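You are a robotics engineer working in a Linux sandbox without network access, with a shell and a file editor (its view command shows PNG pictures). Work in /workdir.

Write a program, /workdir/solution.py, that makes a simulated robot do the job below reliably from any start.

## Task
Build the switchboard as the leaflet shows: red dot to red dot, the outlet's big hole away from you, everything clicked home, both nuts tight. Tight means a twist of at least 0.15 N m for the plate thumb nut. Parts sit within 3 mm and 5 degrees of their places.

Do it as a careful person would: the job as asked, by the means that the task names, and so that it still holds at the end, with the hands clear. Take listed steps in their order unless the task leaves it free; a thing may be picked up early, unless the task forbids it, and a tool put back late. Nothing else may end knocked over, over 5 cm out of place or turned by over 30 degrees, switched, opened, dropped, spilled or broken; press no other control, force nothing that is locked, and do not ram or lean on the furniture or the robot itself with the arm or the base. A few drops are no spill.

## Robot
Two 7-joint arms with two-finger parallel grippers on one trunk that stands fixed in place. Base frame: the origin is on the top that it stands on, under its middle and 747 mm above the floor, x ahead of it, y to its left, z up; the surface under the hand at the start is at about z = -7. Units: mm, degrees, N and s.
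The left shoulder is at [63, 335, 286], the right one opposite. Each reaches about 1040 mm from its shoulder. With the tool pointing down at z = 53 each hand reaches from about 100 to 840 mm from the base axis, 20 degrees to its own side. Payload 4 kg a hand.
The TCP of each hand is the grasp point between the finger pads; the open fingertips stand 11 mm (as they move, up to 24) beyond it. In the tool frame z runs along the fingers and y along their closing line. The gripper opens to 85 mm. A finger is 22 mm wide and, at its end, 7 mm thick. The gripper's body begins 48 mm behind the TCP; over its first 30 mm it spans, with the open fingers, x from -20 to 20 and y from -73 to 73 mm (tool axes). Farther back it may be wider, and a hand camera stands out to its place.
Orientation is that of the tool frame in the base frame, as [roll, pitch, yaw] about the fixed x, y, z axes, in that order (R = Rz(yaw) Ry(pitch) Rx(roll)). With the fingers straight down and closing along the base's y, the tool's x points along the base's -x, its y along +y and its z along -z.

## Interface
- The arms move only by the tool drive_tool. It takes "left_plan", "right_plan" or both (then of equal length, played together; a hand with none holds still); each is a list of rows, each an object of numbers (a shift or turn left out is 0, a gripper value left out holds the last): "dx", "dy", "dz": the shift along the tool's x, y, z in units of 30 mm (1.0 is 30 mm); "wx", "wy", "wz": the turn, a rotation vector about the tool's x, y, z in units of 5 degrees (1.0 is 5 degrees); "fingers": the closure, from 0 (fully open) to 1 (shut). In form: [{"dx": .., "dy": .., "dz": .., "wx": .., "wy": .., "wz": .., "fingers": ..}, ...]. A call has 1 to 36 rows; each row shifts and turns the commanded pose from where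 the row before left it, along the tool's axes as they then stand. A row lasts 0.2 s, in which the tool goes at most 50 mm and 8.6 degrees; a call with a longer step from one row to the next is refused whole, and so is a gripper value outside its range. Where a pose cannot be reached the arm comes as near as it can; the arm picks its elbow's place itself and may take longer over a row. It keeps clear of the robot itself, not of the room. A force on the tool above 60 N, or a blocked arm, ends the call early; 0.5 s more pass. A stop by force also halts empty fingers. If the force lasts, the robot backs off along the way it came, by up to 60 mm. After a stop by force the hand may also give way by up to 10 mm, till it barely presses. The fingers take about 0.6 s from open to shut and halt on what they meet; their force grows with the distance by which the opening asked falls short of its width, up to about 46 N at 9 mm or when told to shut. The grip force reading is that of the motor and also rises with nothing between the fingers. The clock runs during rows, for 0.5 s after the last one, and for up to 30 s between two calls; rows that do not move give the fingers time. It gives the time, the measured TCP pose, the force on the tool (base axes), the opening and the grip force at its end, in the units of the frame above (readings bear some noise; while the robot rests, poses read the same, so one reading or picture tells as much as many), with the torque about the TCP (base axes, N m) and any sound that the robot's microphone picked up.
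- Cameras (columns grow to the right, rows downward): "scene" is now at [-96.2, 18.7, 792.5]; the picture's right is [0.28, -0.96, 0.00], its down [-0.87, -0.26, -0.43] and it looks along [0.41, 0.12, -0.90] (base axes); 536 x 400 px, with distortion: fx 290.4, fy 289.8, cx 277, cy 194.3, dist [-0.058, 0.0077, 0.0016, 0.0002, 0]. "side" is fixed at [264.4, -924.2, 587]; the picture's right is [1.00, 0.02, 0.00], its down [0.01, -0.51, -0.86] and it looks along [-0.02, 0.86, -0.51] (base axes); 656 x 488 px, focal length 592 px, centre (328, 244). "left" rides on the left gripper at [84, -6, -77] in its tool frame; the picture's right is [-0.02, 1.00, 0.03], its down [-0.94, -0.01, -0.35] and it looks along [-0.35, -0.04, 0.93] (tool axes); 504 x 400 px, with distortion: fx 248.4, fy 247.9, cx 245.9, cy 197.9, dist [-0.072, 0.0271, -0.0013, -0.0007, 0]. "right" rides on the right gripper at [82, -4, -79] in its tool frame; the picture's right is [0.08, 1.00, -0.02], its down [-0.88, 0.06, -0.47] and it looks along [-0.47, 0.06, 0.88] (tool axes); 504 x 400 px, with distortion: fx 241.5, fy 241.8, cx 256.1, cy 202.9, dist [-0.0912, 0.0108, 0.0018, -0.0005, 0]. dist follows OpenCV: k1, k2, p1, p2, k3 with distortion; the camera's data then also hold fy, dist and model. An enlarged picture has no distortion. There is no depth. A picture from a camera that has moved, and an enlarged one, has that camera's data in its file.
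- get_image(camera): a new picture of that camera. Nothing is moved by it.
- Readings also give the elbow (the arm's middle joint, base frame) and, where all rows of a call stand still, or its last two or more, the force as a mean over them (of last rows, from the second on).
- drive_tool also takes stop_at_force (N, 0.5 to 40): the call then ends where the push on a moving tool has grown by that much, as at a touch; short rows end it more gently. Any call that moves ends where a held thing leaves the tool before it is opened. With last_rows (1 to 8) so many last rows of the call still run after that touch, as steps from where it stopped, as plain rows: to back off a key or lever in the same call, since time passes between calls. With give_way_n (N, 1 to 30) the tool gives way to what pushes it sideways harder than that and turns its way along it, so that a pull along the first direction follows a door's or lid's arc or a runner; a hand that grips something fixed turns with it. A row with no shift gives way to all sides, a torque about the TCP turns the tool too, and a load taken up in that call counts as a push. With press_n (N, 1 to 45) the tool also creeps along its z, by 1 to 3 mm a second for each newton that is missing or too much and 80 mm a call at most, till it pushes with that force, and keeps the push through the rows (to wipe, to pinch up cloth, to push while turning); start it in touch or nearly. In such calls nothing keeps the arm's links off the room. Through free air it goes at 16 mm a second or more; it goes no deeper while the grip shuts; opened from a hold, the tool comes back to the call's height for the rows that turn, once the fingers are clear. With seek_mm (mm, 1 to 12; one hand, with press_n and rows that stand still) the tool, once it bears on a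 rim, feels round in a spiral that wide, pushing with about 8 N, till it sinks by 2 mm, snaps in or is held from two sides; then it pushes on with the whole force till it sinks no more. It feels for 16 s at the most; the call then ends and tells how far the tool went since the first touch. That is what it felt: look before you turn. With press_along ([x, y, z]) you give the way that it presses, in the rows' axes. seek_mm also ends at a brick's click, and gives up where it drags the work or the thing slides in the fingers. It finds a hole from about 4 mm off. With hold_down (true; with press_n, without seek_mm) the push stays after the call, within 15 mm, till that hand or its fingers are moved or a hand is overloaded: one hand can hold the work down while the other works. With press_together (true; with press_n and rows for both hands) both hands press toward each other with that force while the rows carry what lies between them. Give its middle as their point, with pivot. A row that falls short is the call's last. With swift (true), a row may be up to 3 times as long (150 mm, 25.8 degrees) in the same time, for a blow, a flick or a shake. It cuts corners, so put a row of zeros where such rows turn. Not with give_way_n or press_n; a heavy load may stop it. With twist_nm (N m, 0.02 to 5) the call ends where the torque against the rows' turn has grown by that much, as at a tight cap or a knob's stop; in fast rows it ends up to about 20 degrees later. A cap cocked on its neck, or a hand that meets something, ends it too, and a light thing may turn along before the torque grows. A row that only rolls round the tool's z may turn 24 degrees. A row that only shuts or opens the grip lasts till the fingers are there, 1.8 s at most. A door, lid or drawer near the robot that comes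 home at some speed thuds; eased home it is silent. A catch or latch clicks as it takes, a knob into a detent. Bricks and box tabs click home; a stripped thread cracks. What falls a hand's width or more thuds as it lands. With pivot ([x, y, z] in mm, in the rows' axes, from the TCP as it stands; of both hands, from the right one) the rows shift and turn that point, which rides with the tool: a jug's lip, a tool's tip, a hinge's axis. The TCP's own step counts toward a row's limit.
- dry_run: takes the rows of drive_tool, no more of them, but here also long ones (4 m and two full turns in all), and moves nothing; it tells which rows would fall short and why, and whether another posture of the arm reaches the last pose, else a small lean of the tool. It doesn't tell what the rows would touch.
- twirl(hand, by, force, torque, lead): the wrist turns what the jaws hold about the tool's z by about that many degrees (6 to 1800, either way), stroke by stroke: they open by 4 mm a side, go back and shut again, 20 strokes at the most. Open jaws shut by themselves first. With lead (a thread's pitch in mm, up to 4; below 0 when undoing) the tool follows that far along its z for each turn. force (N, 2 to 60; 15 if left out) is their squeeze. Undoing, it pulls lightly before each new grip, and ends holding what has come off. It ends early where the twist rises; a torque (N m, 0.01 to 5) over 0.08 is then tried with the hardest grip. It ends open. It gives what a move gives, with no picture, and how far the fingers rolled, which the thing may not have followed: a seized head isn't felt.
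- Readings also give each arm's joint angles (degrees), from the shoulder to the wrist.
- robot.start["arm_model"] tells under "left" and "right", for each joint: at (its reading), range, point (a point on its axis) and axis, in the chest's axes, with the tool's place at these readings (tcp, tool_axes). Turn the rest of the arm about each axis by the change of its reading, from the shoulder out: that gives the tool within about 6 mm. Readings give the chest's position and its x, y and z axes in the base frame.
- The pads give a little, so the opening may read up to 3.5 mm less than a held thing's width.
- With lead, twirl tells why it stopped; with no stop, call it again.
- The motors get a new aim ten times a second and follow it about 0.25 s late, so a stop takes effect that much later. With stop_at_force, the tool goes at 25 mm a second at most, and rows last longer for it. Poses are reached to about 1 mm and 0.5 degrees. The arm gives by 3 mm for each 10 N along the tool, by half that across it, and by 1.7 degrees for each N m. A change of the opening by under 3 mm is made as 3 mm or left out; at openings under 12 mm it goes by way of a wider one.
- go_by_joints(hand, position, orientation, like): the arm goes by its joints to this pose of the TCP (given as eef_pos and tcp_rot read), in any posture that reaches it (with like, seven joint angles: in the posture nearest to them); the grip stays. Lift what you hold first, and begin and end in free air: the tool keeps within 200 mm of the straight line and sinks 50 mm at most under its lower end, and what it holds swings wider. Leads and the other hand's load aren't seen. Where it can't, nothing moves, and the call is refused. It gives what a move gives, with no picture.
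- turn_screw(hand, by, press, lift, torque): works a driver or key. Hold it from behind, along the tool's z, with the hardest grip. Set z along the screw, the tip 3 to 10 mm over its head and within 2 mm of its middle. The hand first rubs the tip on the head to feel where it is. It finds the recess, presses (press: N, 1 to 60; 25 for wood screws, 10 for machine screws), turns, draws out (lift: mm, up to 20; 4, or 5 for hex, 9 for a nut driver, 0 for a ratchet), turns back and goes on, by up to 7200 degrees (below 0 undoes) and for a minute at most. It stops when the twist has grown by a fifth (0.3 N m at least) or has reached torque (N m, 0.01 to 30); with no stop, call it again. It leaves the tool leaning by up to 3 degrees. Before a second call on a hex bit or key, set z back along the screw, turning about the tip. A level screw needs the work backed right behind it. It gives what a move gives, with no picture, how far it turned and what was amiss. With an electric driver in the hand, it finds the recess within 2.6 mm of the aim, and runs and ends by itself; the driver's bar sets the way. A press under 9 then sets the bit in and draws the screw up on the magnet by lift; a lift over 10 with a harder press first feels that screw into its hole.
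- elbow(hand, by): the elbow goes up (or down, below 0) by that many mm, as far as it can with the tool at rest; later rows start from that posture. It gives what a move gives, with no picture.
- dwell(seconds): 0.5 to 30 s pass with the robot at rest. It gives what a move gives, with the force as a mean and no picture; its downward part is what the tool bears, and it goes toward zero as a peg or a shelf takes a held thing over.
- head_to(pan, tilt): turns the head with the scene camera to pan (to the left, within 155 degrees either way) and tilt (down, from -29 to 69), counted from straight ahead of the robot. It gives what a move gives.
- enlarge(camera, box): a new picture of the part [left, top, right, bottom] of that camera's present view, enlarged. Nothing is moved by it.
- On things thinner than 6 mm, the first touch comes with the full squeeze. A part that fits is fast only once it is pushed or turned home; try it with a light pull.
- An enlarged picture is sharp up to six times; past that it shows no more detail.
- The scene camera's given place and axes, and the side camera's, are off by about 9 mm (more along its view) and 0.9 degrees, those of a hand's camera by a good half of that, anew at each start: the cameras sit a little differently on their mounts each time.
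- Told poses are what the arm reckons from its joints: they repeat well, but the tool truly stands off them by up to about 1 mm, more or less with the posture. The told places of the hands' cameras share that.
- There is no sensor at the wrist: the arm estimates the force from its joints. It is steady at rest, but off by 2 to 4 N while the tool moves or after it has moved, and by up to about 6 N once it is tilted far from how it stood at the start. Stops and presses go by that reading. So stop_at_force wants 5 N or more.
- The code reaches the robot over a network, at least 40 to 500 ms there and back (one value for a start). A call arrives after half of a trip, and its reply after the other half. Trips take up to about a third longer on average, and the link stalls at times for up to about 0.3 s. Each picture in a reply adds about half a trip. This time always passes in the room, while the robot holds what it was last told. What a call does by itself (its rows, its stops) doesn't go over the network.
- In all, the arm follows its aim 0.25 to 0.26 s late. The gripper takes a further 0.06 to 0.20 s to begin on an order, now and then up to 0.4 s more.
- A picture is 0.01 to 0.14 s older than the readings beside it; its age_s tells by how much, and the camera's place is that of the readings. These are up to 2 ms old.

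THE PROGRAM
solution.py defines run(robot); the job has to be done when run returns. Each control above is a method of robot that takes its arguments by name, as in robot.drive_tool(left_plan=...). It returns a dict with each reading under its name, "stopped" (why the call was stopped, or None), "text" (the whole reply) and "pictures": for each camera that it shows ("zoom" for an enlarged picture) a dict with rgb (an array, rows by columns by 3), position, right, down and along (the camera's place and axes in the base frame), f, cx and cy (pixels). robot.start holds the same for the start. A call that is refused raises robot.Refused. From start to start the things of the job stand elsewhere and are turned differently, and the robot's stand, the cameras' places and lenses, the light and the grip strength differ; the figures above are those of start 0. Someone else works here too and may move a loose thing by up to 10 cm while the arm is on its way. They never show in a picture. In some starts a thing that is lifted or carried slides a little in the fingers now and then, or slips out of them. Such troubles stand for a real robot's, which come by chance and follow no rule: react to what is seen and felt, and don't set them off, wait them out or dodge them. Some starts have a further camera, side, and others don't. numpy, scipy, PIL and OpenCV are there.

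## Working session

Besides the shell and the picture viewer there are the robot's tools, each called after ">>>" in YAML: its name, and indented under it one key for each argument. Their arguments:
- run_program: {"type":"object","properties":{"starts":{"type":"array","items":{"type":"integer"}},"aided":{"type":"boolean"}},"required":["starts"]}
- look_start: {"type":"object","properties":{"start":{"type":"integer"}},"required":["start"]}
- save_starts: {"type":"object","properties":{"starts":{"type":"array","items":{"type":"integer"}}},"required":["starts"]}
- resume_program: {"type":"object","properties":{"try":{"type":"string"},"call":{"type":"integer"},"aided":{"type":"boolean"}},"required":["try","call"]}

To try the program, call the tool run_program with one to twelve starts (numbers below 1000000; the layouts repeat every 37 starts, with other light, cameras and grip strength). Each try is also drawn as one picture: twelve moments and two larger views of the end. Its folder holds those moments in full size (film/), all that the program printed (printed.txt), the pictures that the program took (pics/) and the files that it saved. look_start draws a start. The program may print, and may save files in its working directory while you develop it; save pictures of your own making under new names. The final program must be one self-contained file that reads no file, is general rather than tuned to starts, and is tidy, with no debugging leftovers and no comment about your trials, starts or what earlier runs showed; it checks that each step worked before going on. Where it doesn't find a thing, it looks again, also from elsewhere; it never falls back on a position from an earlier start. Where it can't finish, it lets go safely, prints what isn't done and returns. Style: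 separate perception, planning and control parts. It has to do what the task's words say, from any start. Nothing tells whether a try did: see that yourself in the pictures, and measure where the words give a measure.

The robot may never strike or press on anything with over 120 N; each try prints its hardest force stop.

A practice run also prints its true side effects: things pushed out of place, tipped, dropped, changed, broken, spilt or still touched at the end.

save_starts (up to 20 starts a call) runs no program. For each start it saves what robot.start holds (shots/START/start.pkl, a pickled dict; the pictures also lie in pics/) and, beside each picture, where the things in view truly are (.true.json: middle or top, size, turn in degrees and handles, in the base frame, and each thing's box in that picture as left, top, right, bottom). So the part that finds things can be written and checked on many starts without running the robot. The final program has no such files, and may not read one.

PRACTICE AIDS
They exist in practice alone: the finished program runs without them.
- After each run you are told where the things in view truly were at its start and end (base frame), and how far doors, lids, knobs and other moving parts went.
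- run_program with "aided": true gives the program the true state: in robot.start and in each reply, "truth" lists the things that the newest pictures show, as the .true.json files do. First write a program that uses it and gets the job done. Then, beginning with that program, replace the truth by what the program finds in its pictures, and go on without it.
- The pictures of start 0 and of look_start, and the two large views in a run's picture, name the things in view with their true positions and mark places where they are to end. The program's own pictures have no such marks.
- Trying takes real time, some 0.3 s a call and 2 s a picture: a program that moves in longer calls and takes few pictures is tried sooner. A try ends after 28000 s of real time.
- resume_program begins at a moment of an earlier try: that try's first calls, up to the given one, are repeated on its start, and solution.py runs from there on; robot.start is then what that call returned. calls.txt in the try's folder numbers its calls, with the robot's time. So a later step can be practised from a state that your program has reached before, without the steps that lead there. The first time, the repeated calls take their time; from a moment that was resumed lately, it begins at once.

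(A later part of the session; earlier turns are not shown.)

```bash
cd /workdir && cat src/p_arm.py && cat src/k_kin.py
```

```text
# =============================================================================
# Control
# =============================================================================

class Link:
    """The robot, its latest readings, and a count of the catches heard to snap in, less those that popped out."""

    def __init__(self, robot):
        self.robot, self.reading, self.snaps = robot, dict(robot.start), 0

    def call(self, control, **arguments):
        try:
            reply = getattr(self.robot, control)(**arguments)
        except self.robot.Refused as refusal:
            raise Trouble(f"{control} was refused: {refusal}") from None
        self.reading.update(reply)
        heard = str(reply.get("heard"))
        self.snaps += heard.count("snap") + heard.count("click") - heard.count("pop")
        return reply


def rows_between(poses):
    """The rows of drive_tool that lead through these poses."""
    rows = []
    for before, after in zip(poses, poses[1:]):
        step = inverse(before) @ after
        values = np.append(step[:3, 3] / 30, turn_of(step) / 5)
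        rows.append(dict(zip(("dx", "dy", "dz", "wx", "wy", "wz"), values.tolist())))
    return rows


class Arm:
    """One arm with its gripper and camera. `aim` is the pose that it was last told, `load` its grasp."""

    MOST_ROWS = 36
    SQUEEZE = 8.5

    def __init__(self, link, name, wall):
        self.link, self.name = link, name
        self.side = 1 if name == "left" else -1
        self.model = ArmModel(link.reading["arm_model"][name], shift(*link.reading["chest position"]), wall)
        self.parking = min(widest_bearing(self), 90)
        self.calibration = Calibration(self.model)
        self.lens = View(link.call("get_image", camera=name)["pictures"][name])
        self.lens.pose = inverse(self.pose) @ self.lens.told
        self.palette = None
        self.aim = self.pose
        self.load = None

    def read(self, what):
        return np.array(self.link.reading[f"{self.name}_{what}"], float)

    @property
    def pose(self):
        told = shift(*self.read("eef_pos"))
        told[:3, :3] = Rotation.from_euler("xyz", self.read("tcp_rot"), degrees=True).as_matrix()
        return self.calibration.bias(self.joints[None])[0] @ told

    @property
    def joints(self):
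        return self.read("joint angles")

    @property
    def width(self):
        return float(self.read("width"))

    @property
    def held(self):
        """The part in the hand, where it is now."""
        return Part(self.load.kind, self.pose @ self.load.within)

    def photograph(self, point=None, span=None):
        """An undistorted view: all that the camera sees, or span mm about a point."""
        size = self.lens.size
        middle = half = size / 2
        if point is not None:
            local = apply(self.lens.pose @ inverse(self.pose @ self.lens.pose @ self.calibration.mount), point)
            half = half * np.clip(span * self.lens.focal[0] / self.lens.depth(local) / size[1], 1 / 6, 1)
            middle = np.clip(self.lens.project(local), half, size - half)
        box = np.rint([*(middle - half), *(middle + half)]).astype(int).tolist()
        picture = self.link.call("enlarge", camera=self.name, box=box)["pictures"]["zoom"]
        view = View(picture, self.joints, self.palette)
        self.calibration.correct([view])
        view.cover(self.pose, finger_shape(round(self.width), 1.0 if self.load else 3.0))
        if self.palette:
            view.cover(np.eye(4), TRUNK + SHOULDERS)
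        return view

    def drive(self, rows, **options):
        """Plays rows, and tells why they were stopped, if they were."""
        stopped = self.link.call("drive_tool", **{f"{self.name}_plan": rows}, **options)["stopped"]
        if stopped:
            self.aim = self.pose
        if self.load and not self.load.agrees_with(self.width):
            self.aim = self.pose
            raise Trouble(f"the {self.load.kind.name} slipped in the {self.name} hand")
        return stopped

    def can_follow(self, poses):
        stride = len(poses) // (self.MOST_ROWS - 8) + 1
        rows = rows_between([self.aim, *poses[:-7:stride], *poses[-7:]])
        try:
            reply = self.link.call("dry_run", **{f"{self.name}_plan": rows})
        except Trouble:
            return False
        return f"{self.name} hand would fall short" not in reply

    def move(self, *poses, step=45.0):
        """Goes through the poses in free air, at most step mm in a row, and no farther once it is off its way."""
        path = subdivide([self.aim, *poses], step, 8.3)
        rows = rows_between(path + path[-1:])
        for first in range(0, len(rows), self.MOST_ROWS):
            if np.any(np.greater(gap(self.pose, path[first]), (20, 6))):
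                break
            stopped = self.drive(rows[first:first + self.MOST_ROWS])
            if stopped:
                raise Trouble(f"the {self.name} arm stopped: {stopped}")
        self.arrive(path[-1])

    def arrive(self, goal):
        distance, angle = gap(self.pose, goal)
        self.aim = goal if distance < 4 and angle < 1.2 else self.pose
        if distance > 12 or angle > 4:
            raise Trouble(f"the {self.name} hand ended {distance:.0f} mm and {angle:.0f} degrees short")

    def trim(self, goal, angle=0.5):
        """Goes to a pose nearby, and makes up for what it misses it by."""
        for _ in range(4):
            self.aim = blend(self.aim, self.pose, 0.6)
            self.move(goal, step=10)
            if np.all(np.less(gap(self.pose, goal), (0.9, angle))):
                break

    def travel(self, goal, room, then=()):
        """Goes to a pose, clear of the room, if it can go on from there through the poses `then`."""
        self.raise_elbow()
        self.step_aside(room)
        for way in routes(self, room, goal):
            if self.can_follow([*way, *then]):
                self.move(*way)
                self.unwind(room)
                return True
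        return False

    def step_aside(self, room):
        """Rises and moves away from anything tall that the hand has come too near to."""
        raised = shift(z=60) @ self.aim
        if room.spare(raised, self.width, self.load) < 0:
            poses = np.array([shift(*reach * turn(z=bearing)[:3, 0]) @ raised
                              for reach in (15, 30, 60) for bearing in range(0, 360, 30)])
            for pose in poses[(room.spare(poses, self.width, self.load) > 12)][:5]:
                if self.can_follow([raised, pose]):
                    self.move(raised, pose, step=20)
                    break

    def raise_elbow(self):
        """Takes out the sag that the elbow gathers on the arm's ways."""
        (posture,), (strain,) = self.model.postures(self.aim[None])
        sag = self.model.elbow_height(posture) - self.model.elbow_height(self.joints)
        if strain < np.inf and sag > 30:
            with contextlib.suppress(Trouble):
                self.link.call("elbow", hand=self.name, by=float(sag))

    def unwind(self, room):
        """Takes out the twist that the upper arm gathers on its ways, if there is room to."""
        self.raise_elbow()
        (posture,), (strain,) = self.model.postures(self.aim[None])
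        if strain < np.inf and not self.load and abs(posture[2] - self.joints[2]) > 30:
            sway = joint_path(self.model, [self.joints, posture], self.aim, self.aim)
            if room.spare(sway, self.width).min() > 15 and norm(sway[:, :3, 3] - self.aim[:3, 3]).max() < 60:
                with contextlib.suppress(Trouble):
                    self.take_posture(self.aim)

    def feel(self, goal, step=1.5, force=6.0):
        """Goes toward a pose till it meets something, and tells whether it did."""
        start = self.aim
        path = subdivide([start, goal], max(step, gap(start, goal)[0] / (self.MOST_ROWS - 2)), 2.0)
        if not self.drive(rows_between(path + path[-1:]), stop_at_force=force):
            self.arrive(goal)
            return False
        way = goal[:3, 3] - start[:3, 3]
        self.aim = blend(start, goal, way @ (self.pose[:3, 3] - start[:3, 3]) / (way @ way))
        return True

    def press(self, force, goal=None, **options):
        """Presses straight down, for a moment or on the way to a goal, and eases off again."""
        down, still = (-UP @ self.aim[:3, :3]).tolist(), [{"dx": 0.0}] * 7
        rows = still if goal is None else rows_between(subdivide([self.aim, goal], 2.0, 2.0))
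        self.drive(rows, press_n=force, press_along=down, **options)
        self.drive(still, press_n=4, press_along=down)
        self.aim = self.pose

    def rise(self, height, step=15.0):
        """Goes straight up, but first draws back from under the post's foot."""
        while under_foot(self.aim[:3, 3]):
            self.move(self.aim @ shift(z=-30), step=step)
        self.move(shift(z=height) @ self.aim, step=step)

    def set_fingers(self, width):
        """A stop by force halts the fingers, so they are then told again."""
        for _ in range(3):
            if not self.drive([{"fingers": float(np.clip(1 - width / 85, 0, 1))}, {"dx": 0.0}]):
                break

    def squeeze(self, width):
        """Grips a thing of some width hard, but so that the fingers don't slam shut onto it if it gets away."""
        self.set_fingers(width - self.SQUEEZE)

    def screw(self, angle, torque):
        """Screws on what lies between the fingers. Tells how far they rolled, and why they stopped, if they did."""
        reply = self.link.call("twirl", hand=self.name, by=angle, force=20, torque=torque, lead=LEAD)
        self.aim = self.pose
        return abs(float(reply.get("fingers rolled", 0))), reply["stopped"]

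    def swing(self, start, end):
        """Goes round the column from one bearing to another, high over the table."""
        bearings = np.linspace(start, end, int(abs(end - start) / 6.5) + 2)
        self.move(*(sweep_pose(self, bearing) for bearing in bearings[1:]))

    def take_posture(self, pose):
        """Goes by the joints to the easiest posture at a pose."""
        angles = Rotation.from_matrix(pose[:3, :3]).as_euler("xyz", degrees=True)
        self.link.call("go_by_joints", hand=self.name, position=pose[:3, 3].tolist(),
                       orientation=angles.tolist(), like=self.model.postures(pose[None])[0][0].tolist())
        self.arrive(pose)


# =============================================================================
# Planning
# =============================================================================

class ArmModel:
    """Kinematics of one arm, from the model that the robot tells, and the wall that it has to keep off."""

    SWIVELS = np.radians([0.0, 15, -15, 30, -30])[:, None]

    def __init__(self, model, chest, wall):
        self.wall = wall
        self.low, self.high = np.array(model["range"], float).T
        self.points, self.axes = np.zeros((7, 3)), np.zeros((7, 3))
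        frame = chest.copy()
        for i, (point, axis) in enumerate(zip(np.array(model["point"]), np.array(model["axis"]))):
            self.points[i], self.axes[i] = apply(frame, point), unit(frame[:3, :3] @ axis)
            frame = frame @ shift(*point) @ turn(*(-axis * model["at"][i])) @ shift(*-point)
        tool = shift(*model["tcp"])
        tool[:3, :3] = Rotation.from_matrix(np.array(model["tool_axes"]).T).as_matrix()
        self.tool = frame @ tool
        self.shoulder = np.array([*self.points[0, :2], self.points[1, 2]])
        self.upper, self.fore = np.diff(self.points[[1, 3, 5], 2])
        self.hand = self.tool[2, 3] - self.points[5, 2]
        self.signs = np.sign(self.axes.sum(axis=1))

    def forward(self, postures):
        """Tool poses for rows of joint angles."""
        frames = np.eye(4)
        for point, axis, angles in zip(self.points, self.axes, postures.T):
            frames = frames @ turns(np.outer(angles, axis), point) @ shift(*-point)
        return frames @ self.tool

    def postures(self, poses):
        """For each tool pose the easiest elbow-up posture and its strain, which is inf out of reach."""
        reach = (poses[:, :3, 3] - self.hand * poses[:, :3, 2] - self.shoulder)[:, None]
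        span, along = norm(reach)[..., None], unit(reach)
        foot = (self.upper ** 2 - self.fore ** 2 + span ** 2) / (2 * span)
        above = unit(UP - along * along[..., 2:])
        out = above * np.cos(self.SWIVELS) + np.cross(along, above) * np.sin(self.SWIVELS)
        elbow = foot * along + np.sqrt(np.maximum(self.upper ** 2 - foot ** 2, 1.0)) * out
        upper, fore = unit(elbow), unit(reach - elbow)
        hinge = unit(np.cross(upper, fore))
        shoulder = self._zyz(np.stack([np.cross(hinge, upper), hinge, upper], -1))
        shoulder = np.where(np.abs(shoulder[..., 2:]) > 90, shoulder * [1, -1, 1] + [180, 0, 180], shoulder)
        wrist = np.stack([np.cross(hinge, fore), hinge, fore], -2) @ poses[:, None, :3, :3] @ self.tool[:3, :3].T
        bend = angle_between(upper, fore)[..., None]
        postures = wrap(np.concatenate([shoulder, bend, self._zyz(wrist)], -1) * self.signs)
        strain = self.strain(postures) + self._crowding(elbow, reach)
        return postures[np.arange(len(poses)), strain.argmin(axis=1)], strain.min(axis=1)

    def strain(self, postures):
        """How awkward postures are: near a stop, nearly stretched, or with twisted links."""
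        room = np.minimum(postures - self.low, self.high - postures)
        room[..., 3] = np.minimum(room[..., 3] * 3, (postures[..., 3] - 14) / 1.5)
        room[..., 5] = np.minimum(room[..., 5], postures[..., 5] - 10)
        margin = room.min(axis=-1)
        twist = 0.3 * np.abs(postures[..., 2]) + 0.1 * np.abs(postures[..., 4])
        return np.where(margin < 1.5, np.inf, 3 * np.maximum(0, 20 - margin) + twist)

    def _crowding(self, elbow, reach):
        """The strain of links near the post, the other arm or the wall, as they are or with the elbow right up."""
        links = [0.8 * elbow, *(elbow + share * (reach - elbow) for share in (0, 0.33, 0.67, 1))]
        x, y, z = np.moveaxis(self.shoulder + links, -1, 0)
        to_post, to_arm = np.hypot(x - 10 + z / 4, y), np.hypot(x - self.shoulder[0], y + self.shoulder[1]) - 20
        distance = np.min([to_post, to_arm, depth_from(self.wall, self.shoulder + links)], axis=(0, 1))
        distance = np.minimum(distance, distance[:, :1])
        return np.where(distance < 115, np.inf, np.maximum(170 - distance, 0))

    def elbow_height(self, posture):
        return self.shoulder[2] + self.upper * np.cos(np.radians(posture[1]))

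    @staticmethod
    def stretched(posture):
        """A like posture with the hand pointing down, well away from the column."""
        return np.array([posture[0] - posture[2] / 2, 22, 0, 108, 0, 50, posture[6]])

    @staticmethod
    def tucked(behind):
        """A posture with the hand near the column, just ahead of the gap between that and the post, or behind it."""
        return np.array([150 if behind else 40, -15, 0, 115, 0, 80, -90])

    @staticmethod
    def effort(before, after):
        """About how many seconds it takes from one posture to another."""
        return np.max(np.abs(after - before) / [25, 25, 80, 25, 40, 40, 40], axis=-1)

    @staticmethod
    def _zyz(frames):
        return np.degrees(np.stack([np.arctan2(frames[..., 1, 2], frames[..., 0, 2]),
                                    np.arccos(np.clip(frames[..., 2, 2], -1, 1)),
                                    np.arctan2(frames[..., 2, 1], -frames[..., 2, 0])], -1))
```

```bash
cd /workdir && cat src/r_handle.py
```

```text
class Fitter:
    """Takes parts up, lays them down and fits them."""

    HOVER = 55.0
    # Shifts along and across the row, and turns, that are tried when a part doesn't enter its seat.
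    NUDGES = [(0, 0, 0), (0, 0, 0), (1, 0, 0), (-1, 0, 0), (0, 0, 0.3), (0, 0, -0.3), (0, 0.8, 0), (0, -0.8, 0)]

    def __init__(self, crew, lookout):
        self.crew, self.lookout, self.scene = crew, lookout, crew.scene
        self.snaps_before_step, self.accepted = crew.link.snaps, set()

    def advance(self, part, step, whim):
        """Makes the next move of a part toward its seat, and tells whether that was meant to fit it."""
        seat = self.scene.seat(step)
        planner = Planner(self.crew, part, seat)
        for move in planner.moves(whim):
            arm, grasp = self.crew.engage(move.arm), move.grasp
            log('move', step.name, arm.name, round(move.cost, 1), 'final' if move.final else move.place[:3, 3], 'lean', round(angle_between(grasp.pose[:3, 2], -UP)), 'w', round(grasp.width), round(grasp.opening), 'togo', turns_to_go(move.place))
            if arm.travel(grasp.above(self.HOVER), Room(self.scene), then=[grasp.pose]):
                break
        else:
            if not self.has_entered(part, step):
                self.drag_out(part, planner.drags(whim))
            self.scene.lose(part)
            raise Trouble(f"no hand can take the {step.name} as it lies")
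        arm.set_fingers(grasp.opening)
        self.confirm(arm, part, grasp)
        self.grip(arm, part, grasp)
        if not (move.final or self.lift(arm)):
            raise Trouble(f"the {step.name} is stuck")
        if move.relay:
            self.hand_over(arm, move.place, move.relay)
            move = move.relay
        if move.final:
            self.fit(move.arm, step, inverse(seat) @ move.place)
        else:
            self.lay_down(arm, move.place)
        return move.final

    def drag_out(self, part, drags):
        """Draws a part away from what stands beside it. It then has to be found anew."""
        for arm, start, end in drags:
            self.crew.engage(arm).set_fingers(0)
            if arm.travel(shift(z=self.HOVER) @ start, Room(self.scene), then=[start, end]):
                self.scene.lose(part)
                arm.trim(shift(z=20) @ start)
                if arm.feel(shift(z=-25 if part.kind.long else -12) @ start, 2.5) and arm.aim[2, 3] < start[2, 3] + 4:
                    arm.press(8, shift(z=arm.aim[2, 3] - start[2, 3]) @ end)
                log('dragged', start[:3, 3], end[:3, 3], arm.pose[:3, 3], round(angle_between(start[:3, 2], -UP)))
                arm.rise(self.HOVER)
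                return

    def confirm(self, arm, part, grasp):
        """Checks from just above it that a part is still there, and moves the grasp along with it."""
        views = self.scene.dress([arm.photograph(part.middle, 400 if part.kind.long else 95)], part)
        slack = (4, 3, 0, 2, 0.3, 1) if part.kind.long else (4, 4, 0, 4, 4, 8)
        sighting = follow(views, part, slack, turn(z=heading(part.pose[:3, 0])))
        change = sighting.pose @ inverse(part.pose)
        log('confirm', apply(change, part.middle) - part.middle, turn_of(change), f'm {sighting.match:.2f} s {sighting.support:.2f}', check(sighting))
        if not sighting.likely:
            self.scene.lose(part)
            raise Trouble(f"the {part.kind.name} isn't where it was")
        part.pose = sighting.pose
        truer = not part.kind.long and truer_look_alike(*views, part, self.scene.small_kinds)
        if truer:
            part.kind, part.pose = truer
            raise Trouble(f"the {grasp.kind.name} was misjudged")
        if np.any(np.greater(gap(grasp.pose, change @ grasp.pose), (6, 12))):
            raise Trouble(f"the {part.kind.name} has shifted")
        grasp.pose = change @ grasp.pose

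    def grip(self, arm, part, grasp):
        arm.trim(grasp.above(28))
        if arm.feel(grasp.pose, 4, 8) and gap(arm.pose, grasp.pose)[0] > 3:
            self.scene.lose(part)
            raise Trouble(f"the fingers met something beside the {part.kind.name}")
        arm.squeeze(grasp.width)
        log('grip', round(arm.width - grasp.width, 1), (inverse(arm.pose) @ grasp.pose)[:3, 3], arm.read('ft_force'), arm.read('finger_force'))
        if not grasp.agrees_with(arm.width):
            self.scene.lose(part)
            arm.set_fingers(grasp.opening)
            raise Trouble(f"the fingers didn't get the {part.kind.name}")
        missed = inverse(arm.pose) @ grasp.pose
        grasp.within = shift(missed[0, 3], 0, missed[2, 3]) @ turn(y=turn_of(missed)[1]) @ grasp.within
        self.scene.parts.remove(part)
        arm.load = grasp

    @staticmethod
    def lift(arm):
        """Lifts the held part clear, unless it is stuck, and tells whether it came."""
        if arm.feel(shift(z=10) @ arm.aim, 3, 12):
            return False
        arm.rise(15)
        return True

    def carry(self, arm, place, height):
        """Brings the held part so high above a place."""
        goal = place @ inverse(arm.load.within)
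        if not arm.travel(shift(z=height) @ goal, Room(self.scene), then=[goal]):
            raise Trouble(f"the {arm.name} hand finds no way with the {arm.load.kind.name}")

    def hand_over(self, giver, meeting, relay):
        """Passes a long part in free air to the other hand, which first sees at which end the grid's dot is.

        The hand that ends up empty goes aside.
        """
        taker, grasp = relay.arm, relay.grasp
        self.carry(giver, meeting, 0)
        goal = giver.held.pose @ inverse(grasp.within)
        taker.set_fingers(85)
        try:
            if not taker.travel(goal @ shift(z=-170), Room(self.scene), then=[goal]):
                raise Trouble(f"the {taker.name} hand finds no way to the other")
            if grasp.kind.name in DOT_X:
                grasp.within = inverse(goal) @ red_dot_first([taker.photograph()], giver.held)
            log('dot', turn_of(inverse(giver.held.pose) @ goal @ grasp.within))
            giver.load.within = inverse(giver.pose) @ goal @ grasp.within
            if not grasp.suits_seat:
                raise Trouble(f"the {grasp.kind.name} was misjudged")
            taker.move(goal @ shift(z=-25), step=20)
            taker.feel(goal, 3, 8)
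            taker.squeeze(grasp.width)
            log('taken', round(taker.width - grasp.width, 1), (inverse(taker.pose) @ goal)[:3, 3], taker.read('ft_force'), giver.read('ft_force'))
            if not grasp.agrees_with(taker.width):
                raise Trouble(f"the {taker.name} hand didn't get the {grasp.kind.name}")
            giver.load, taker.load, self.crew.working = None, grasp, taker
        finally:
            empty = giver if taker.load else taker
            empty.set_fingers(empty.width + 30)
            clear = empty.aim @ shift(z=-50)
            empty.move(clear, shift(y=120 * empty.side) @ clear, step=20)
            self.crew.park(empty)

    def check_load(self, arm):
        """Sees how the held part sits in the fingers by now."""
        held = arm.held
        views = self.scene.dress([arm.photograph(held.middle, 400 if held.kind.long else 80)])
        slack = (2, 1, 3, 1, 3, 0.5) if held.kind.long else (2, 1, 2, 1, 6, 1)
        sighting = follow_down(views, held, 4 if held.kind.long else 11, slack, turn(z=heading(arm.pose[:3, 1]) - 90))
        log('load', (inverse(arm.pose) @ sighting.pose)[:3, 3] - arm.load.within[:3, 3], turn_of(inverse(arm.pose) @ sighting.pose @ inverse(arm.load.within)), f'm {sighting.match:.2f} s {sighting.support:.2f}', check(sighting))
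        if sighting.likely:
            arm.load.within = inverse(arm.pose) @ sighting.pose

    def lay_down(self, arm, place):
        self.carry(arm, place, 20)
        goal = place @ inverse(arm.load.within)
        arm.trim(shift(z=10) @ goal, 1.0)
        if arm.feel(shift(z=-3) @ goal, 1.0) and arm.aim[2, 3] > goal[2, 3] + 3:
            arm.feel(shift(z=-3) @ goal, 1.0, 8)  # so early a touch may be noise in the force reading
        log('laid', arm.pose[:3, 3] - goal[:3, 3], arm.read('ft_force'))
        return self.release(arm, Part(arm.load.kind, place))

    def release(self, arm, part):
        opening, arm.load = arm.load.opening, None
        self.scene.parts.append(part)
        arm.set_fingers(opening)
        arm.rise(self.HOVER)
        return part

    def fit(self, arm, step, spin):
        """Puts the held part into its seat, turned by spin, and makes it fast there."""
        snaps = arm.link.snaps
        if (step.name == "nut" or not self.has_entered(arm.held, step)) and self.lift(arm):
            self.insert(arm, step, spin)
        elif misfit(arm.held, self.scene.seat(step))[0] > 5:
            raise Trouble(f"the {step.name} is stuck")
        if step.clicks:
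            self.click_home(arm, step, snaps)
        elif step.name == "nut":
            self.tighten(arm, step)
        else:
            self.settle(arm, step)

    def height(self, part, step):
        """How far a part is above its seat."""
        return part.pose[2, 3] - self.scene.seat(step)[2, 3]

    def has_entered(self, part, step):
        """Whether a part stands the right way round in its seat, if not all the way down."""
        aside, above = misfit(part, self.scene.seat(step))
        return aside < 4 and above < part.kind.entered

    def insert(self, arm, step, spin):
        """Lowers the held part into its seat, feeling round for it where it bears on the rim."""
        kind = arm.load.kind
        self.carry(arm, self.scene.seat(step) @ spin, kind.entry + 24)
        for x, y, yaw in self.NUDGES:
            self.check_load(arm)
            view = arm.photograph(self.scene.seat(step)[:3, 3], 400 if kind.long else 170)
            view.cover(arm.held.pose, kind.solids)
            self.scene.align([view], step.base)
            goal = self.scene.seat(step) @ shift(x, y) @ turn(z=yaw) @ spin @ inverse(arm.load.within)
            if arm.feel(shift(z=kind.entry + 4) @ goal, 4, 10):
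                raise Trouble(f"something is in the way of the {step.name}")
            arm.trim(shift(z=kind.entry + 3) @ goal, 0.25 if kind.long else 0.5)
            log('trimmed', arm.pose[:3, 3] - goal[:3, 3], turn_of(arm.pose @ inverse(goal)))
            arm.feel(shift(z=-1) @ goal)
            log('felt', (inverse(self.scene.seat(step)) @ arm.held.pose)[:3, 3], arm.read('ft_force'), arm.read('moment'))
            for options in [{}] + [{"seek_mm": 3}] * (kind.name != "nut"):
                if self.height(arm.held, step) > kind.entered:
                    arm.press(12, **options)
                    log('sought', options, (inverse(self.scene.seat(step)) @ arm.held.pose)[:3, 3])
            if self.height(arm.held, step) <= kind.entered:
                return
            if arm.feel(shift(z=kind.entry + 16) @ goal, 3, 12):
                break
        raise Trouble(f"the {step.name} doesn't go into its place")

    def click_home(self, arm, step, snaps):
        """Presses a part till it snaps, first in the grip, then with shut fingers."""
        for force in (22, 34, 45):
            if arm.link.snaps <= snaps:
                arm.press(force)
                log('pressed', force, (inverse(self.scene.seat(step)) @ arm.held.pose)[:3, 3])
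        part = arm.held
        if arm.link.snaps > snaps and self.height(part, step) < 4:
            self.accept(part, step)
        self.release(arm, part)
        if not part.fitted:
            self.push(arm, Part(part.kind, self.scene.seat(step)))
            has_snapped = arm.link.snaps > self.snaps_before_step or step in self.accepted
            self.verify(part, step, 2.5 if has_snapped else 0.8)

    def push(self, arm, part):
        """Presses on the top of a part with shut fingers."""
        top = [*part.pose[:2, 3], part.corners[:, 2].max() + tip_reach(0)]
        goal = pointing_down(top, heading(arm.aim[:3, 0]))
        arm.set_fingers(0)
        if arm.travel(shift(z=20) @ goal, Room(self.scene), then=[goal]):
            arm.trim(shift(z=8) @ goal)
            if arm.feel(shift(z=-8) @ goal):
                arm.press(45)
            log('pushed', arm.pose[:3, 3] - goal[:3, 3])
            arm.rise(self.HOVER)
        arm.set_fingers(85)

    def settle(self, arm, step):
        """Beds the grid or the plate."""
        arm.press(15)
        log('pressed', (inverse(self.scene.seat(step)) @ arm.held.pose)[:3, 3])
        self.verify(self.release(arm, arm.held), step, 2.8)

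    def tighten(self, arm, step):
        """Screws the held nut down, with the hand as upright as it can be, till it takes the torque without turning."""
        part, width, arm.load = arm.held, arm.load.width, None
        self.scene.parts.append(part)
        arm.set_fingers(width + 10)
        upright = pointing_down([*self.scene.seat(step)[:2, 3], arm.aim[2, 3]], heading(arm.aim[:3, 0]))
        reached = np.isfinite(arm.model.postures(upright[None])[1][0]) and arm.can_follow([upright])
        hold, tight = upright if reached else arm.aim, False
        for _ in range(7):
            arm.trim(hold @ turn(z=heading((inverse(hold) @ arm.aim)[:3, 0])))
            rolled, stopped = arm.screw(900, 0.25)
            log('twirl', reached, rolled, stopped, arm.pose[:3, 3] - hold[:3, 3], turn_of(arm.pose @ inverse(hold)), arm.width)
            sunk = shift(z=-np.clip(self.height(part, step), 0, LEAD * rolled / 360))
            part.pose, hold = sunk @ part.pose, sunk @ hold
            resists = "torque asked for" in str(stopped)
            tight = resists and rolled < 30
            if tight or (stopped and not resists):
                break
            if resists:
                arm.screw(30, 0.34)
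        arm.rise(self.HOVER)
        arm.set_fingers(width + 20)
        if not tight:
            self.scene.lose(part)
            raise Trouble("the nut doesn't get tight")
        self.verify(part, step, 2.8)

    def verify(self, part, step, tolerance):
        """Counts a part as fitted if it is seen in its seat, at most so much too high."""
        sighting = self.lookout.measure(part, step.base)
        part.pose = sighting.pose
        aside, above = misfit(part, self.scene.seat(step))
        log('verify', step.name, tolerance, round(aside, 1), round(above, 1), f'm {sighting.match:.2f} s {sighting.support:.2f}', check(sighting))
        if not sighting.likely or aside > 4:
            self.scene.lose(part)
            raise Trouble(f"the {step.name} isn't in its place")
        if above > tolerance:
            raise Trouble(f"the {step.name} isn't home")
        self.accept(part, step)

    def accept(self, part, step):
        part.pose, part.fitted = self.scene.seat(step), True
        self.snaps_before_step = self.crew.link.snaps
        self.accepted.add(step)

    def risen_modules(self):
        """Yields the steps of modules that a neighbour's snap has jolted up again. They count as loose from then on."""
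        steps = [step for step in STEPS if self.scene.kinds[step.name].in_row]
        for group in (steps[7:], steps[3:7], steps[:3]):
            parts = [self.scene.part_in(step) for step in group]
            for step, part, sighting in zip(group, parts, self.lookout.measure_modules(parts)):
                log('row', step.name, np.array(misfit(Part(part.kind, sighting.pose), self.scene.seat(step))), round(self.height(sighting, step), 1), turn_of(inverse(part.pose) @ sighting.pose), f'm {sighting.match:.2f} s {sighting.support:.2f}', check(sighting))
                if sighting.likely and misfit(Part(part.kind, sighting.pose), self.scene.seat(step))[1] > 1.3:
                    part.pose, part.fitted = sighting.pose, False
                    yield step

    def recover(self, step):
        """Lays down what the working hand still holds, and brings the hand up into free air."""
        arm = self.crew.working or self.crew.arms[0]
        if arm.load and arm.load.agrees_with(arm.width):
            with contextlib.suppress(Trouble):
                self.put_aside(arm, step)
        if arm.load:
            self.let_go(arm)
        arm.aim = arm.pose
        lack = max(30 - Room(self.scene).spare(arm.aim, arm.width), self.scene.level + 100 - arm.aim[2, 3])
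        arm.rise(np.clip(lack, 0, 100))

    def put_aside(self, arm, step):
        """Lays the held part on a free spot and looks at it afresh, or leaves it if it is in its seat or stuck."""
        low = Room(self.scene).spare(arm.pose, arm.width, arm.load) < 3
        if self.has_entered(arm.held, step) or (low and not self.lift(arm)):
            self.release(arm, arm.held)
            return
        for place in Planner(self.crew, arm.held, self.scene.seat(step)).places_aside(arm):
            goal = place @ inverse(arm.load.within)
            if arm.travel(shift(z=20) @ goal, Room(self.scene), then=[goal]):
                part = self.lay_down(arm, place)
                if not part.kind.long:
                    self.scene.lose(part)
                    self.lookout.inspect_small(np.append(part.middle[:2], self.scene.level))
                return

    def let_go(self, arm):
        """Gives up a load that is gone, or lowers it till it rests and opens the fingers."""
        part, empty_width, arm.load = arm.held, max(arm.load.width - arm.SQUEEZE, 3), None
        self.scene.lose(part)
        if arm.width > empty_width + 1.5:
            arm.feel(shift(z=-max(Room(self.scene).spare(arm.aim, arm.width), 0.5)) @ arm.aim, 3, 7)
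            arm.set_fingers(arm.width + 12)
```

```bash
cd /workdir && cat src/a_head.py src/l_room.py && sed -n 1,80p src/n_plan.py
```

```text
"""Builds the modular switchboard with two arms.

Layout of this file: geometry helpers, the shapes of the parts, perception,
planning, control, and last the job itself. Units are mm, degrees and N.
"""
import collections
import contextlib
import functools
import itertools

import cv2
import numpy as np
from scipy import ndimage
from scipy.optimize import least_squares
from scipy.spatial import ConvexHull, KDTree
from scipy.spatial.transform import Rotation

HANDS = ("left", "right")
UP = np.array([0.0, 0.0, 1.0])


class Trouble(Exception):
    """A step didn't work."""


class NoView(Trouble):
    """No camera can be brought to see a place."""


# Pictures that make no sense can also upset the numerics.
SETBACKS = (Trouble, ValueError, cv2.error)


# =============================================================================
# Geometry helpers. A pose is a 4 x 4 matrix.
# =============================================================================

def shift(x=0.0, y=0.0, z=0.0):
    pose = np.eye(4)
    pose[:3, 3] = x, y, z
    return pose


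def turn(x=0.0, y=0.0, z=0.0):
    """Pose of a rotation vector."""
    pose = np.eye(4)
    pose[:3, :3] = cv2.Rodrigues(np.radians([x, y, z], dtype=float))[0]
    return pose


def poses_of(rotations, points=0.0):
    """A stack of poses."""
    poses = np.tile(np.eye(4), (len(rotations), 1, 1))
    poses[:, :3, :3], poses[:, :3, 3] = rotations.as_matrix(), points
    return poses


def turns(vectors, points=0.0):
    return poses_of(Rotation.from_rotvec(vectors, degrees=True), points)


def turn_of(pose):
    """Rotation vector of a pose."""
    return Rotation.from_matrix(pose[..., :3, :3]).as_rotvec(degrees=True)


def inverse(pose):
    return np.linalg.inv(pose)


def apply(pose, points):
    """Points moved by a pose, or by each of a stack of poses."""
    if pose.ndim == 2:
        return np.asarray(points, float) @ pose[:3, :3].T + pose[:3, 3]
    return points @ pose[:, :3, :3].transpose(0, 2, 1) + pose[:, None, :3, 3]


def norm(vectors):
    return np.linalg.norm(vectors, axis=-1)


def unit(vectors):
    return vectors / np.maximum(norm(vectors), 1e-9)[..., None]


def wrap(angle, period=360.0):
    return (angle + period / 2) % period - period / 2


def heading(vector):
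    return np.degrees(np.arctan2(vector[1], vector[0]))


def angle_between(a, b):
    return np.degrees(np.arccos(np.clip(np.sum(unit(a) * unit(b), axis=-1), -1, 1)))


def gap(a, b):
    """Distance and angle between two poses."""
    return norm(a[:3, 3] - b[:3, 3]), norm(turn_of(inverse(a) @ b))


def blend(a, b, share):
    """The pose that share of the way from a to b."""
    pose = a @ turn(*(turn_of(inverse(a) @ b) * share))
    pose[:3, 3] = a[:3, 3] + (b[:3, 3] - a[:3, 3]) * share
    return pose


def subdivide(poses, step, angle):
    """A path through the poses in steps no longer than given."""
    path = [poses[0]]
    for before, after in zip(poses, poses[1:]):
        count = int(max(np.divide(gap(before, after), (step, angle)))) + 1
        path += [blend(before, after, k / count) for k in range(1, count + 1)]
    return path


def pointing_down(point, azimuth, lean=0.0):
    """Tool pose with the camera's side toward azimuth; a lean above 0 raises that side."""
    return shift(*point) @ turn(z=azimuth) @ turn(x=180) @ turn(y=lean)


class Room:
    """How high things stand at each place of the table.

    Points may pass under the leaning post, and those that are `ducked` also under its foot.
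    """

    WRIST = np.outer(np.linspace(-175, -340, 8), UP)

    def __init__(self, scene, without=None):
        floor = scene.heights(without)
        self._layers = [stand_on(floor.copy(), np.eye(4), solids) for solids in (POST, POST[:1], [])]
        self.level, self.heights = scene.level, self._layers[0]
        self._grown = {}

    def headroom(self, points, radius, ducked=False):
        """How far points are above all that stands within radius of them."""
        if radius not in self._grown:
            steps = round(radius / Plan.CELL)
            square = round(0.41 * steps)
            cross = cv2.getStructuringElement(cv2.MORPH_CROSS, (3, 3))
            self._grown[radius] = cv2.dilate(cv2.dilate(cv2.merge(self._layers), cross, iterations=steps - square),
                                             np.ones((2 * square + 1,) * 2))
        tops, x, z = Plan.at(self._grown[radius], points), points[..., 0], points[..., 2]
        unducked = np.where(x + radius < -25 - z / 4, tops[..., 1], tops[..., 0])
        return z - np.where(ducked & (z < 75), tops[..., 2], unducked)

    def finger_room(self, poses, width, radius=2, ducked=False):
        return self.headroom(apply(poses, hand_points(round(width))[0]), radius, ducked).min(axis=-1)

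    def hand_room(self, poses, width, ducked=False):
        """Room to spare under the hand's body and the wrist."""
        return np.minimum(self.headroom(apply(poses, hand_points(round(width))[1]), 6, ducked).min(axis=-1) - 5,
                          self.headroom(apply(poses, self.WRIST), 58).min(axis=-1) - 55)

    def spare(self, poses, width, load=None):
        """Room under all of the hand and under what it holds."""
        spare = np.minimum(self.finger_room(poses, width, 6), self.hand_room(poses, width) + 5)
        if load:
            spare = np.minimum(spare, self.headroom(apply(poses @ load.within, load.kind.skin), 6).min(axis=-1))
        return spare

    def in_sight(self, eyes, target):
        """Whether nothing stands between eyes and a target, or the top of what stands there."""
        ducked = under_foot(target)
        target = target - min(self.headroom(target, 2, ducked), 0) * UP
        line = target + (eyes - target)[:, None] * np.linspace(0.05, 1, 60)[:, None]
        return self.headroom(line, 2, ducked).min(axis=-1) > 0


def behind_trunk(point):
    """Whether a hand has to pass between its column and the post to get to a point."""
    return point[0] < -30 and abs(point[1]) < 300


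def under_foot(point):
    """Whether a point is under, or nearly under, the post's foot, which juts out behind."""
    return FOOT_END - 45 < point[0] < -50 and abs(point[1]) < 70 and point[2] < 92


def routes(arm, room, goal):
    """Ways for an arm's tool to a goal that clear the room, the lowest first.

    Each follows the joints from one posture to the other, so that none runs into a stop,
    and begins and ends straight up or down.
    """
    model, start = arm.model, arm.aim
    (posture, unturned), strains = model.postures(np.array([goal, shift(*goal[:3, 3] - start[:3, 3]) @ start]))
    if strains[0] == np.inf:
        return
    first, last = model.stretched(arm.joints), model.stretched(posture)
    detours = [[], [first], [last], [first, last]] + [[unturned]] * bool(arm.load and strains[1] < np.inf)
    from_behind, to_behind = (behind_trunk(apply(pose, -model.hand * UP)) for pose in (start, goal))
    if from_behind or to_behind:
        gate = [model.tucked(from_behind), model.tucked(to_behind)]
        wide_out, wide_in = ([np.append(165, via[1:])] for via in (first, last))
        detours = [[], gate, wide_out * int(from_behind) + gate + wide_in * int(to_behind)]
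    high_ways = []
    for vias in detours:
        poses = joint_path(model, [arm.joints, *vias, posture], start, goal)
        natural = np.maximum(poses[:, 2, 3], min(start[2, 3], goal[2, 3]))
        least = poses[:, 2, 3] - room.spare(poses, arm.width, arm.load) + 12
        least[[0, -1]] = np.maximum(least, natural)[[0, -1]]
        if least.max() > 550:
            continue
        for floor in [least] * bool(arm.load) + [np.maximum(least, natural)]:
            way = [*lifted(poses, floor, 25.0 if arm.load else 40.0), goal]
            if arm.load and near_upper_arms(model, apply(way @ arm.load.within, arm.load.kind.skin)):
                continue
            if least.max() < max(start[2, 3], goal[2, 3]) + 70:
                yield way
            else:
                high_ways.append((floor.max(), way))
    yield from (way for _, way in sorted(high_ways, key=lambda entry: entry[0]))


def near_upper_arms(model, points):
    """Whether any point is in the cones over the columns. The robot doesn't keep what it holds off its arms."""
    to_column = norm(np.abs(points[..., :2] - [model.shoulder[0], 0]) - [0, abs(model.shoulder[1])])
    return np.any(to_column < np.minimum(0.45 * points[..., 2], 170))


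def joint_path(model, postures, start, goal):
    """Closely spaced tool poses through some postures, made to begin at start and end at goal."""
    poses = model.forward(np.vstack([np.linspace(before, after, int(40 * model.effort(before, after)) + 2)
                                     for before, after in zip(postures, postures[1:])]))
    share = np.linspace(0, 1, len(poses))[:, None]
    off = inverse(poses[[0, -1]]) @ np.array([start, goal])
    weights = np.hstack([1 - share, share])
    return poses @ turns(weights @ turn_of(off), weights @ off[:, :3, 3])


def lifted(poses, floor, step):
    """The poses in steps of about one row, at heights that rise once over a floor and sink again."""
    def steps():
        between = inverse(poses[:-1]) @ poses[1:]
        return norm(between[:, :3, 3]), norm(turn_of(between))

    lengths, angles = steps()
    way = np.append(0, np.cumsum(lengths + 2 * angles))
    heights = np.max(floor - 0.6 * np.maximum(np.abs(way[:, None] - way) - 25, 0), axis=1)
    poses = poses.copy()
    poses[:, 2, 3] = np.minimum(np.maximum.accumulate(heights), np.maximum.accumulate(heights[::-1])[::-1])
    lengths, angles = steps()
    rows = np.append(0, np.cumsum(np.maximum(lengths / step, angles / 7.5) + 1e-6))
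    marks = np.interp(np.linspace(0, rows[-1], int(rows[-1]) + 2), rows, np.arange(len(rows)))[1:-1]
    between = [blend(poses[int(mark)], poses[int(mark) + 1], mark % 1) for mark in marks]
    return [poses[0], poses[0], *between, poses[-1], poses[-1]]


class Viewpoints:
    """A spread of tool poses from which an arm's camera has a free view of a target."""

    def __init__(self, arm, room, target, distances, lowest_angle=24.0):
        draw = functools.partial(np.random.default_rng(0).uniform, size=1200)
        angles = np.column_stack([draw(0, 360), draw(155, 205), draw(-28, 32)])
        poses = poses_of(Rotation.from_euler("ZXY", angles, degrees=True))
        slopes = np.tan(np.radians([draw(-lowest_angle, -2), draw(-26, 26), draw(45, 45)])).T
        outward = -np.einsum("nij,nj->ni", poses[:, :3, :3], unit(slopes))
        eyes = target + outward * draw(*distances)[:, None]
        poses[:, :3, 3] = eyes - poses[:, :3, :3] @ arm.lens.eye
        postures, strain = arm.model.postures(poses)
        strain += np.abs(postures[:, 2]) / 2 + np.maximum(12 - postures[:, 1], 0)
        strain += np.maximum(postures[:, 3] - 125, 0)
        if not behind_trunk(target):
            strain += np.maximum(postures[:, 0] - 70, 0) / 2
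            strain[(poses[:, 0, 3] < -30) & (arm.side * poses[:, 1, 3] < 330)] = np.inf
        good = np.flatnonzero((strain < 60) & (outward[:, 2] > 0.55) & (poses[:, 2, 3] > room.level + 90)
                              & (norm(poses[:, :2, 3] - arm.model.shoulder[:2]) > 150) & room.in_sight(eyes, target))
        body = apply(poses[good], hand_points(85)[1][::4])
        good = good[(room.finger_room(poses[good], 85, 6) > 25) & (room.hand_room(poses[good], 85) > 20)
                    & (room.headroom(body, 24).min(axis=-1, initial=99) > 10)]
        self.arm, self.poses, self.postures, self.strain = arm, poses[good], postures[good], strain[good]
        self.outward, self.eyes = outward[good], eyes[good]

    def ranked(self, penalty):
        """The poses, those first that are soon reached and have a low penalty."""
        cost = self.arm.model.effort(self.arm.joints, self.postures) + 0.06 * self.strain + penalty
        return self.poses[np.argsort(cost)]

    def unlike(self, views, target):
        """Steep poses first if there are no views yet, else those from a new direction."""
        if not views:
            return self.ranked(0.3 * np.maximum(angle_between(self.outward, UP) - 12, 0))
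        novelty = np.min([angle_between(self.outward, view.eye - target) for view in views], axis=0)
        return self.ranked(0.4 * np.maximum(42 - novelty, 0))

    def most_varied(self, views):
        """Poses that differ most from these views in place and in turn."""
        axes = (self.poses @ self.arm.lens.pose)[:, :3, :3]
        novelty = np.min([norm(self.eyes - view.eye) / 3 + angle_between(axes[..., 2], view.pose[:3, 2])
                          + angle_between(axes[..., 0], view.pose[:3, 0]) / 2 for view in views], axis=0)
        return self.ranked(-0.15 * novelty)


def sweep_pose(arm, bearing, height=330.0):
    """A pose high over the table, so many degrees round to the arm's own side."""
    place = arm.model.shoulder + 380 * turn(z=arm.side * bearing)[:3, 0]
    return pointing_down([*place[:2], height], arm.side * (bearing + 90))


def widest_bearing(arm):
    """How far round to its own side an arm can sweep without coming near the wall."""
    for bearing in range(-50, 130, 2):
        if depth_from(arm.model.wall, apply(sweep_pose(arm, bearing), hand_points(85)[1])).min() < 70:
            break
    return bearing


# The leans about the fingers' closing line at which a part may be taken, with their costs.
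LEANS = {0: 0, 11: 2, -11: 2, 21: 4, -21: 4, 30: 7, -28: 5, -33: 7, 45: 9, 57: 9, 62: 7, 66: 9}
PAD = 11.0
STEEP = 0.75  # the most that the closing line may slope, as a sine


class Grasp:
    """A way to hold a part: `pose` is the tool's, `within` the part's pose in the tool frame.

    `leeway` is how much higher the part could still be held. A `ducked` hand slides in under the post's foot.
    """

    def __init__(self, kind, pose, within, width, leeway, cost):
        self.kind, self.pose, self.within, self.width, self.leeway, self.cost = kind, pose, within, width, leeway, cost
        self.opening, self.ducked = min(width + 20, 85), False

    def above(self, height):
        """The tool's pose that far up the way by which it comes in."""
        if self.ducked:
            return self.pose @ shift(z=-1.6 * height)
        closing = self.pose[:3, 1]
        return shift(*height * unit(UP - closing * closing[2])) @ self.pose

    def agrees_with(self, width):
        return -4.5 < width - self.width < 3

    def raise_by(self, height):
        raised = shift(z=height) @ self.pose
        self.pose, self.within = raised, inverse(raised) @ self.pose @ self.within

    def distance_to(self, other):
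        """How near the opened hand comes to one that has another grasp on the same part."""
        own, others = (apply(inverse(grasp.within), np.vstack(hand_points(min(round(grasp.width) + 30, 85))))
                       for grasp in (self, other))
        return KDTree(own).query(others)[0].min()

    @property
    def along(self):
        """How far from the part's middle the hand is, along the part."""
        return inverse(self.within)[0, 3]

    @property
    def suits_seat(self):
        """Whether the part can be fitted as it is held."""
        tool = inverse(self.within)
        tips = apply(tool, [(x, 0, tip_reach(self.width)) for x in (-PAD, PAD)])
        most_lean = 8 if self.kind.name == "nut" else 33
        along, across, _ = tips.mean(axis=0)
        centred = abs(across) < 8 if self.kind.long else -3.2 < along < 3.2 + 2.5 * self.kind.in_row
        return (centred and abs(tool[1, 1]) > 0.97 and angle_between(tool[:3, 2], -UP) < most_lean
                and min(self.kind.lowest - 1.3, 0.8) < tips[:, 2].min() < self.kind.grip_middle[2] + 2.5)


def same_poses(part):
    """The poses that all describe a part as it lies."""
    up = part.pose[2, :3]
    angles = part.kind.turns or (range(0, 360, 20) if abs(up[2]) > 0.9 else [heading(up)])
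    return [part.pose @ turn(z=angle) for angle in angles]


def holds(kind, off_centre):
    """What the fingers can close on: along which axis of the part, the block's middle and size, and the cost."""
    if kind.long and off_centre:
        return [(axis, *rail, 0) for rail in kind.rails for axis in (1, 2)]
    across, along = ((axis, kind.grip_middle, kind.grip_size, cost) for axis, cost in ((1, 0), (0, 1)))
    whole = (2, kind.middle, kind.size, 15)
    return [across] if kind.long else [across, along, whole] if kind.turns else [across, whole]


def grasps(part, off_centre):
    """All ways to take a part, each as deep as its support, its seat and a quarter turn allow."""
    kind = part.kind
    offsets = (0, 25, -25, 50, -50, 80, -80) if kind.long else (0, 4, -4, 8, -8, 12, -12, 17, -17)[:1 + 8 * off_centre]
    leans = {**LEANS, 4: 6, -4: 6, 7: 12, -7: 12} if kind.name == "nut" else LEANS
    for pose, (axis, middle, size, hold_cost), side, lean, offset in itertools.product(
            same_poses(part), holds(kind, off_centre), (1, -1), leans, offsets):
        closing = side * np.eye(3)[axis]
        slant = abs(closing @ pose[2, :3])
```

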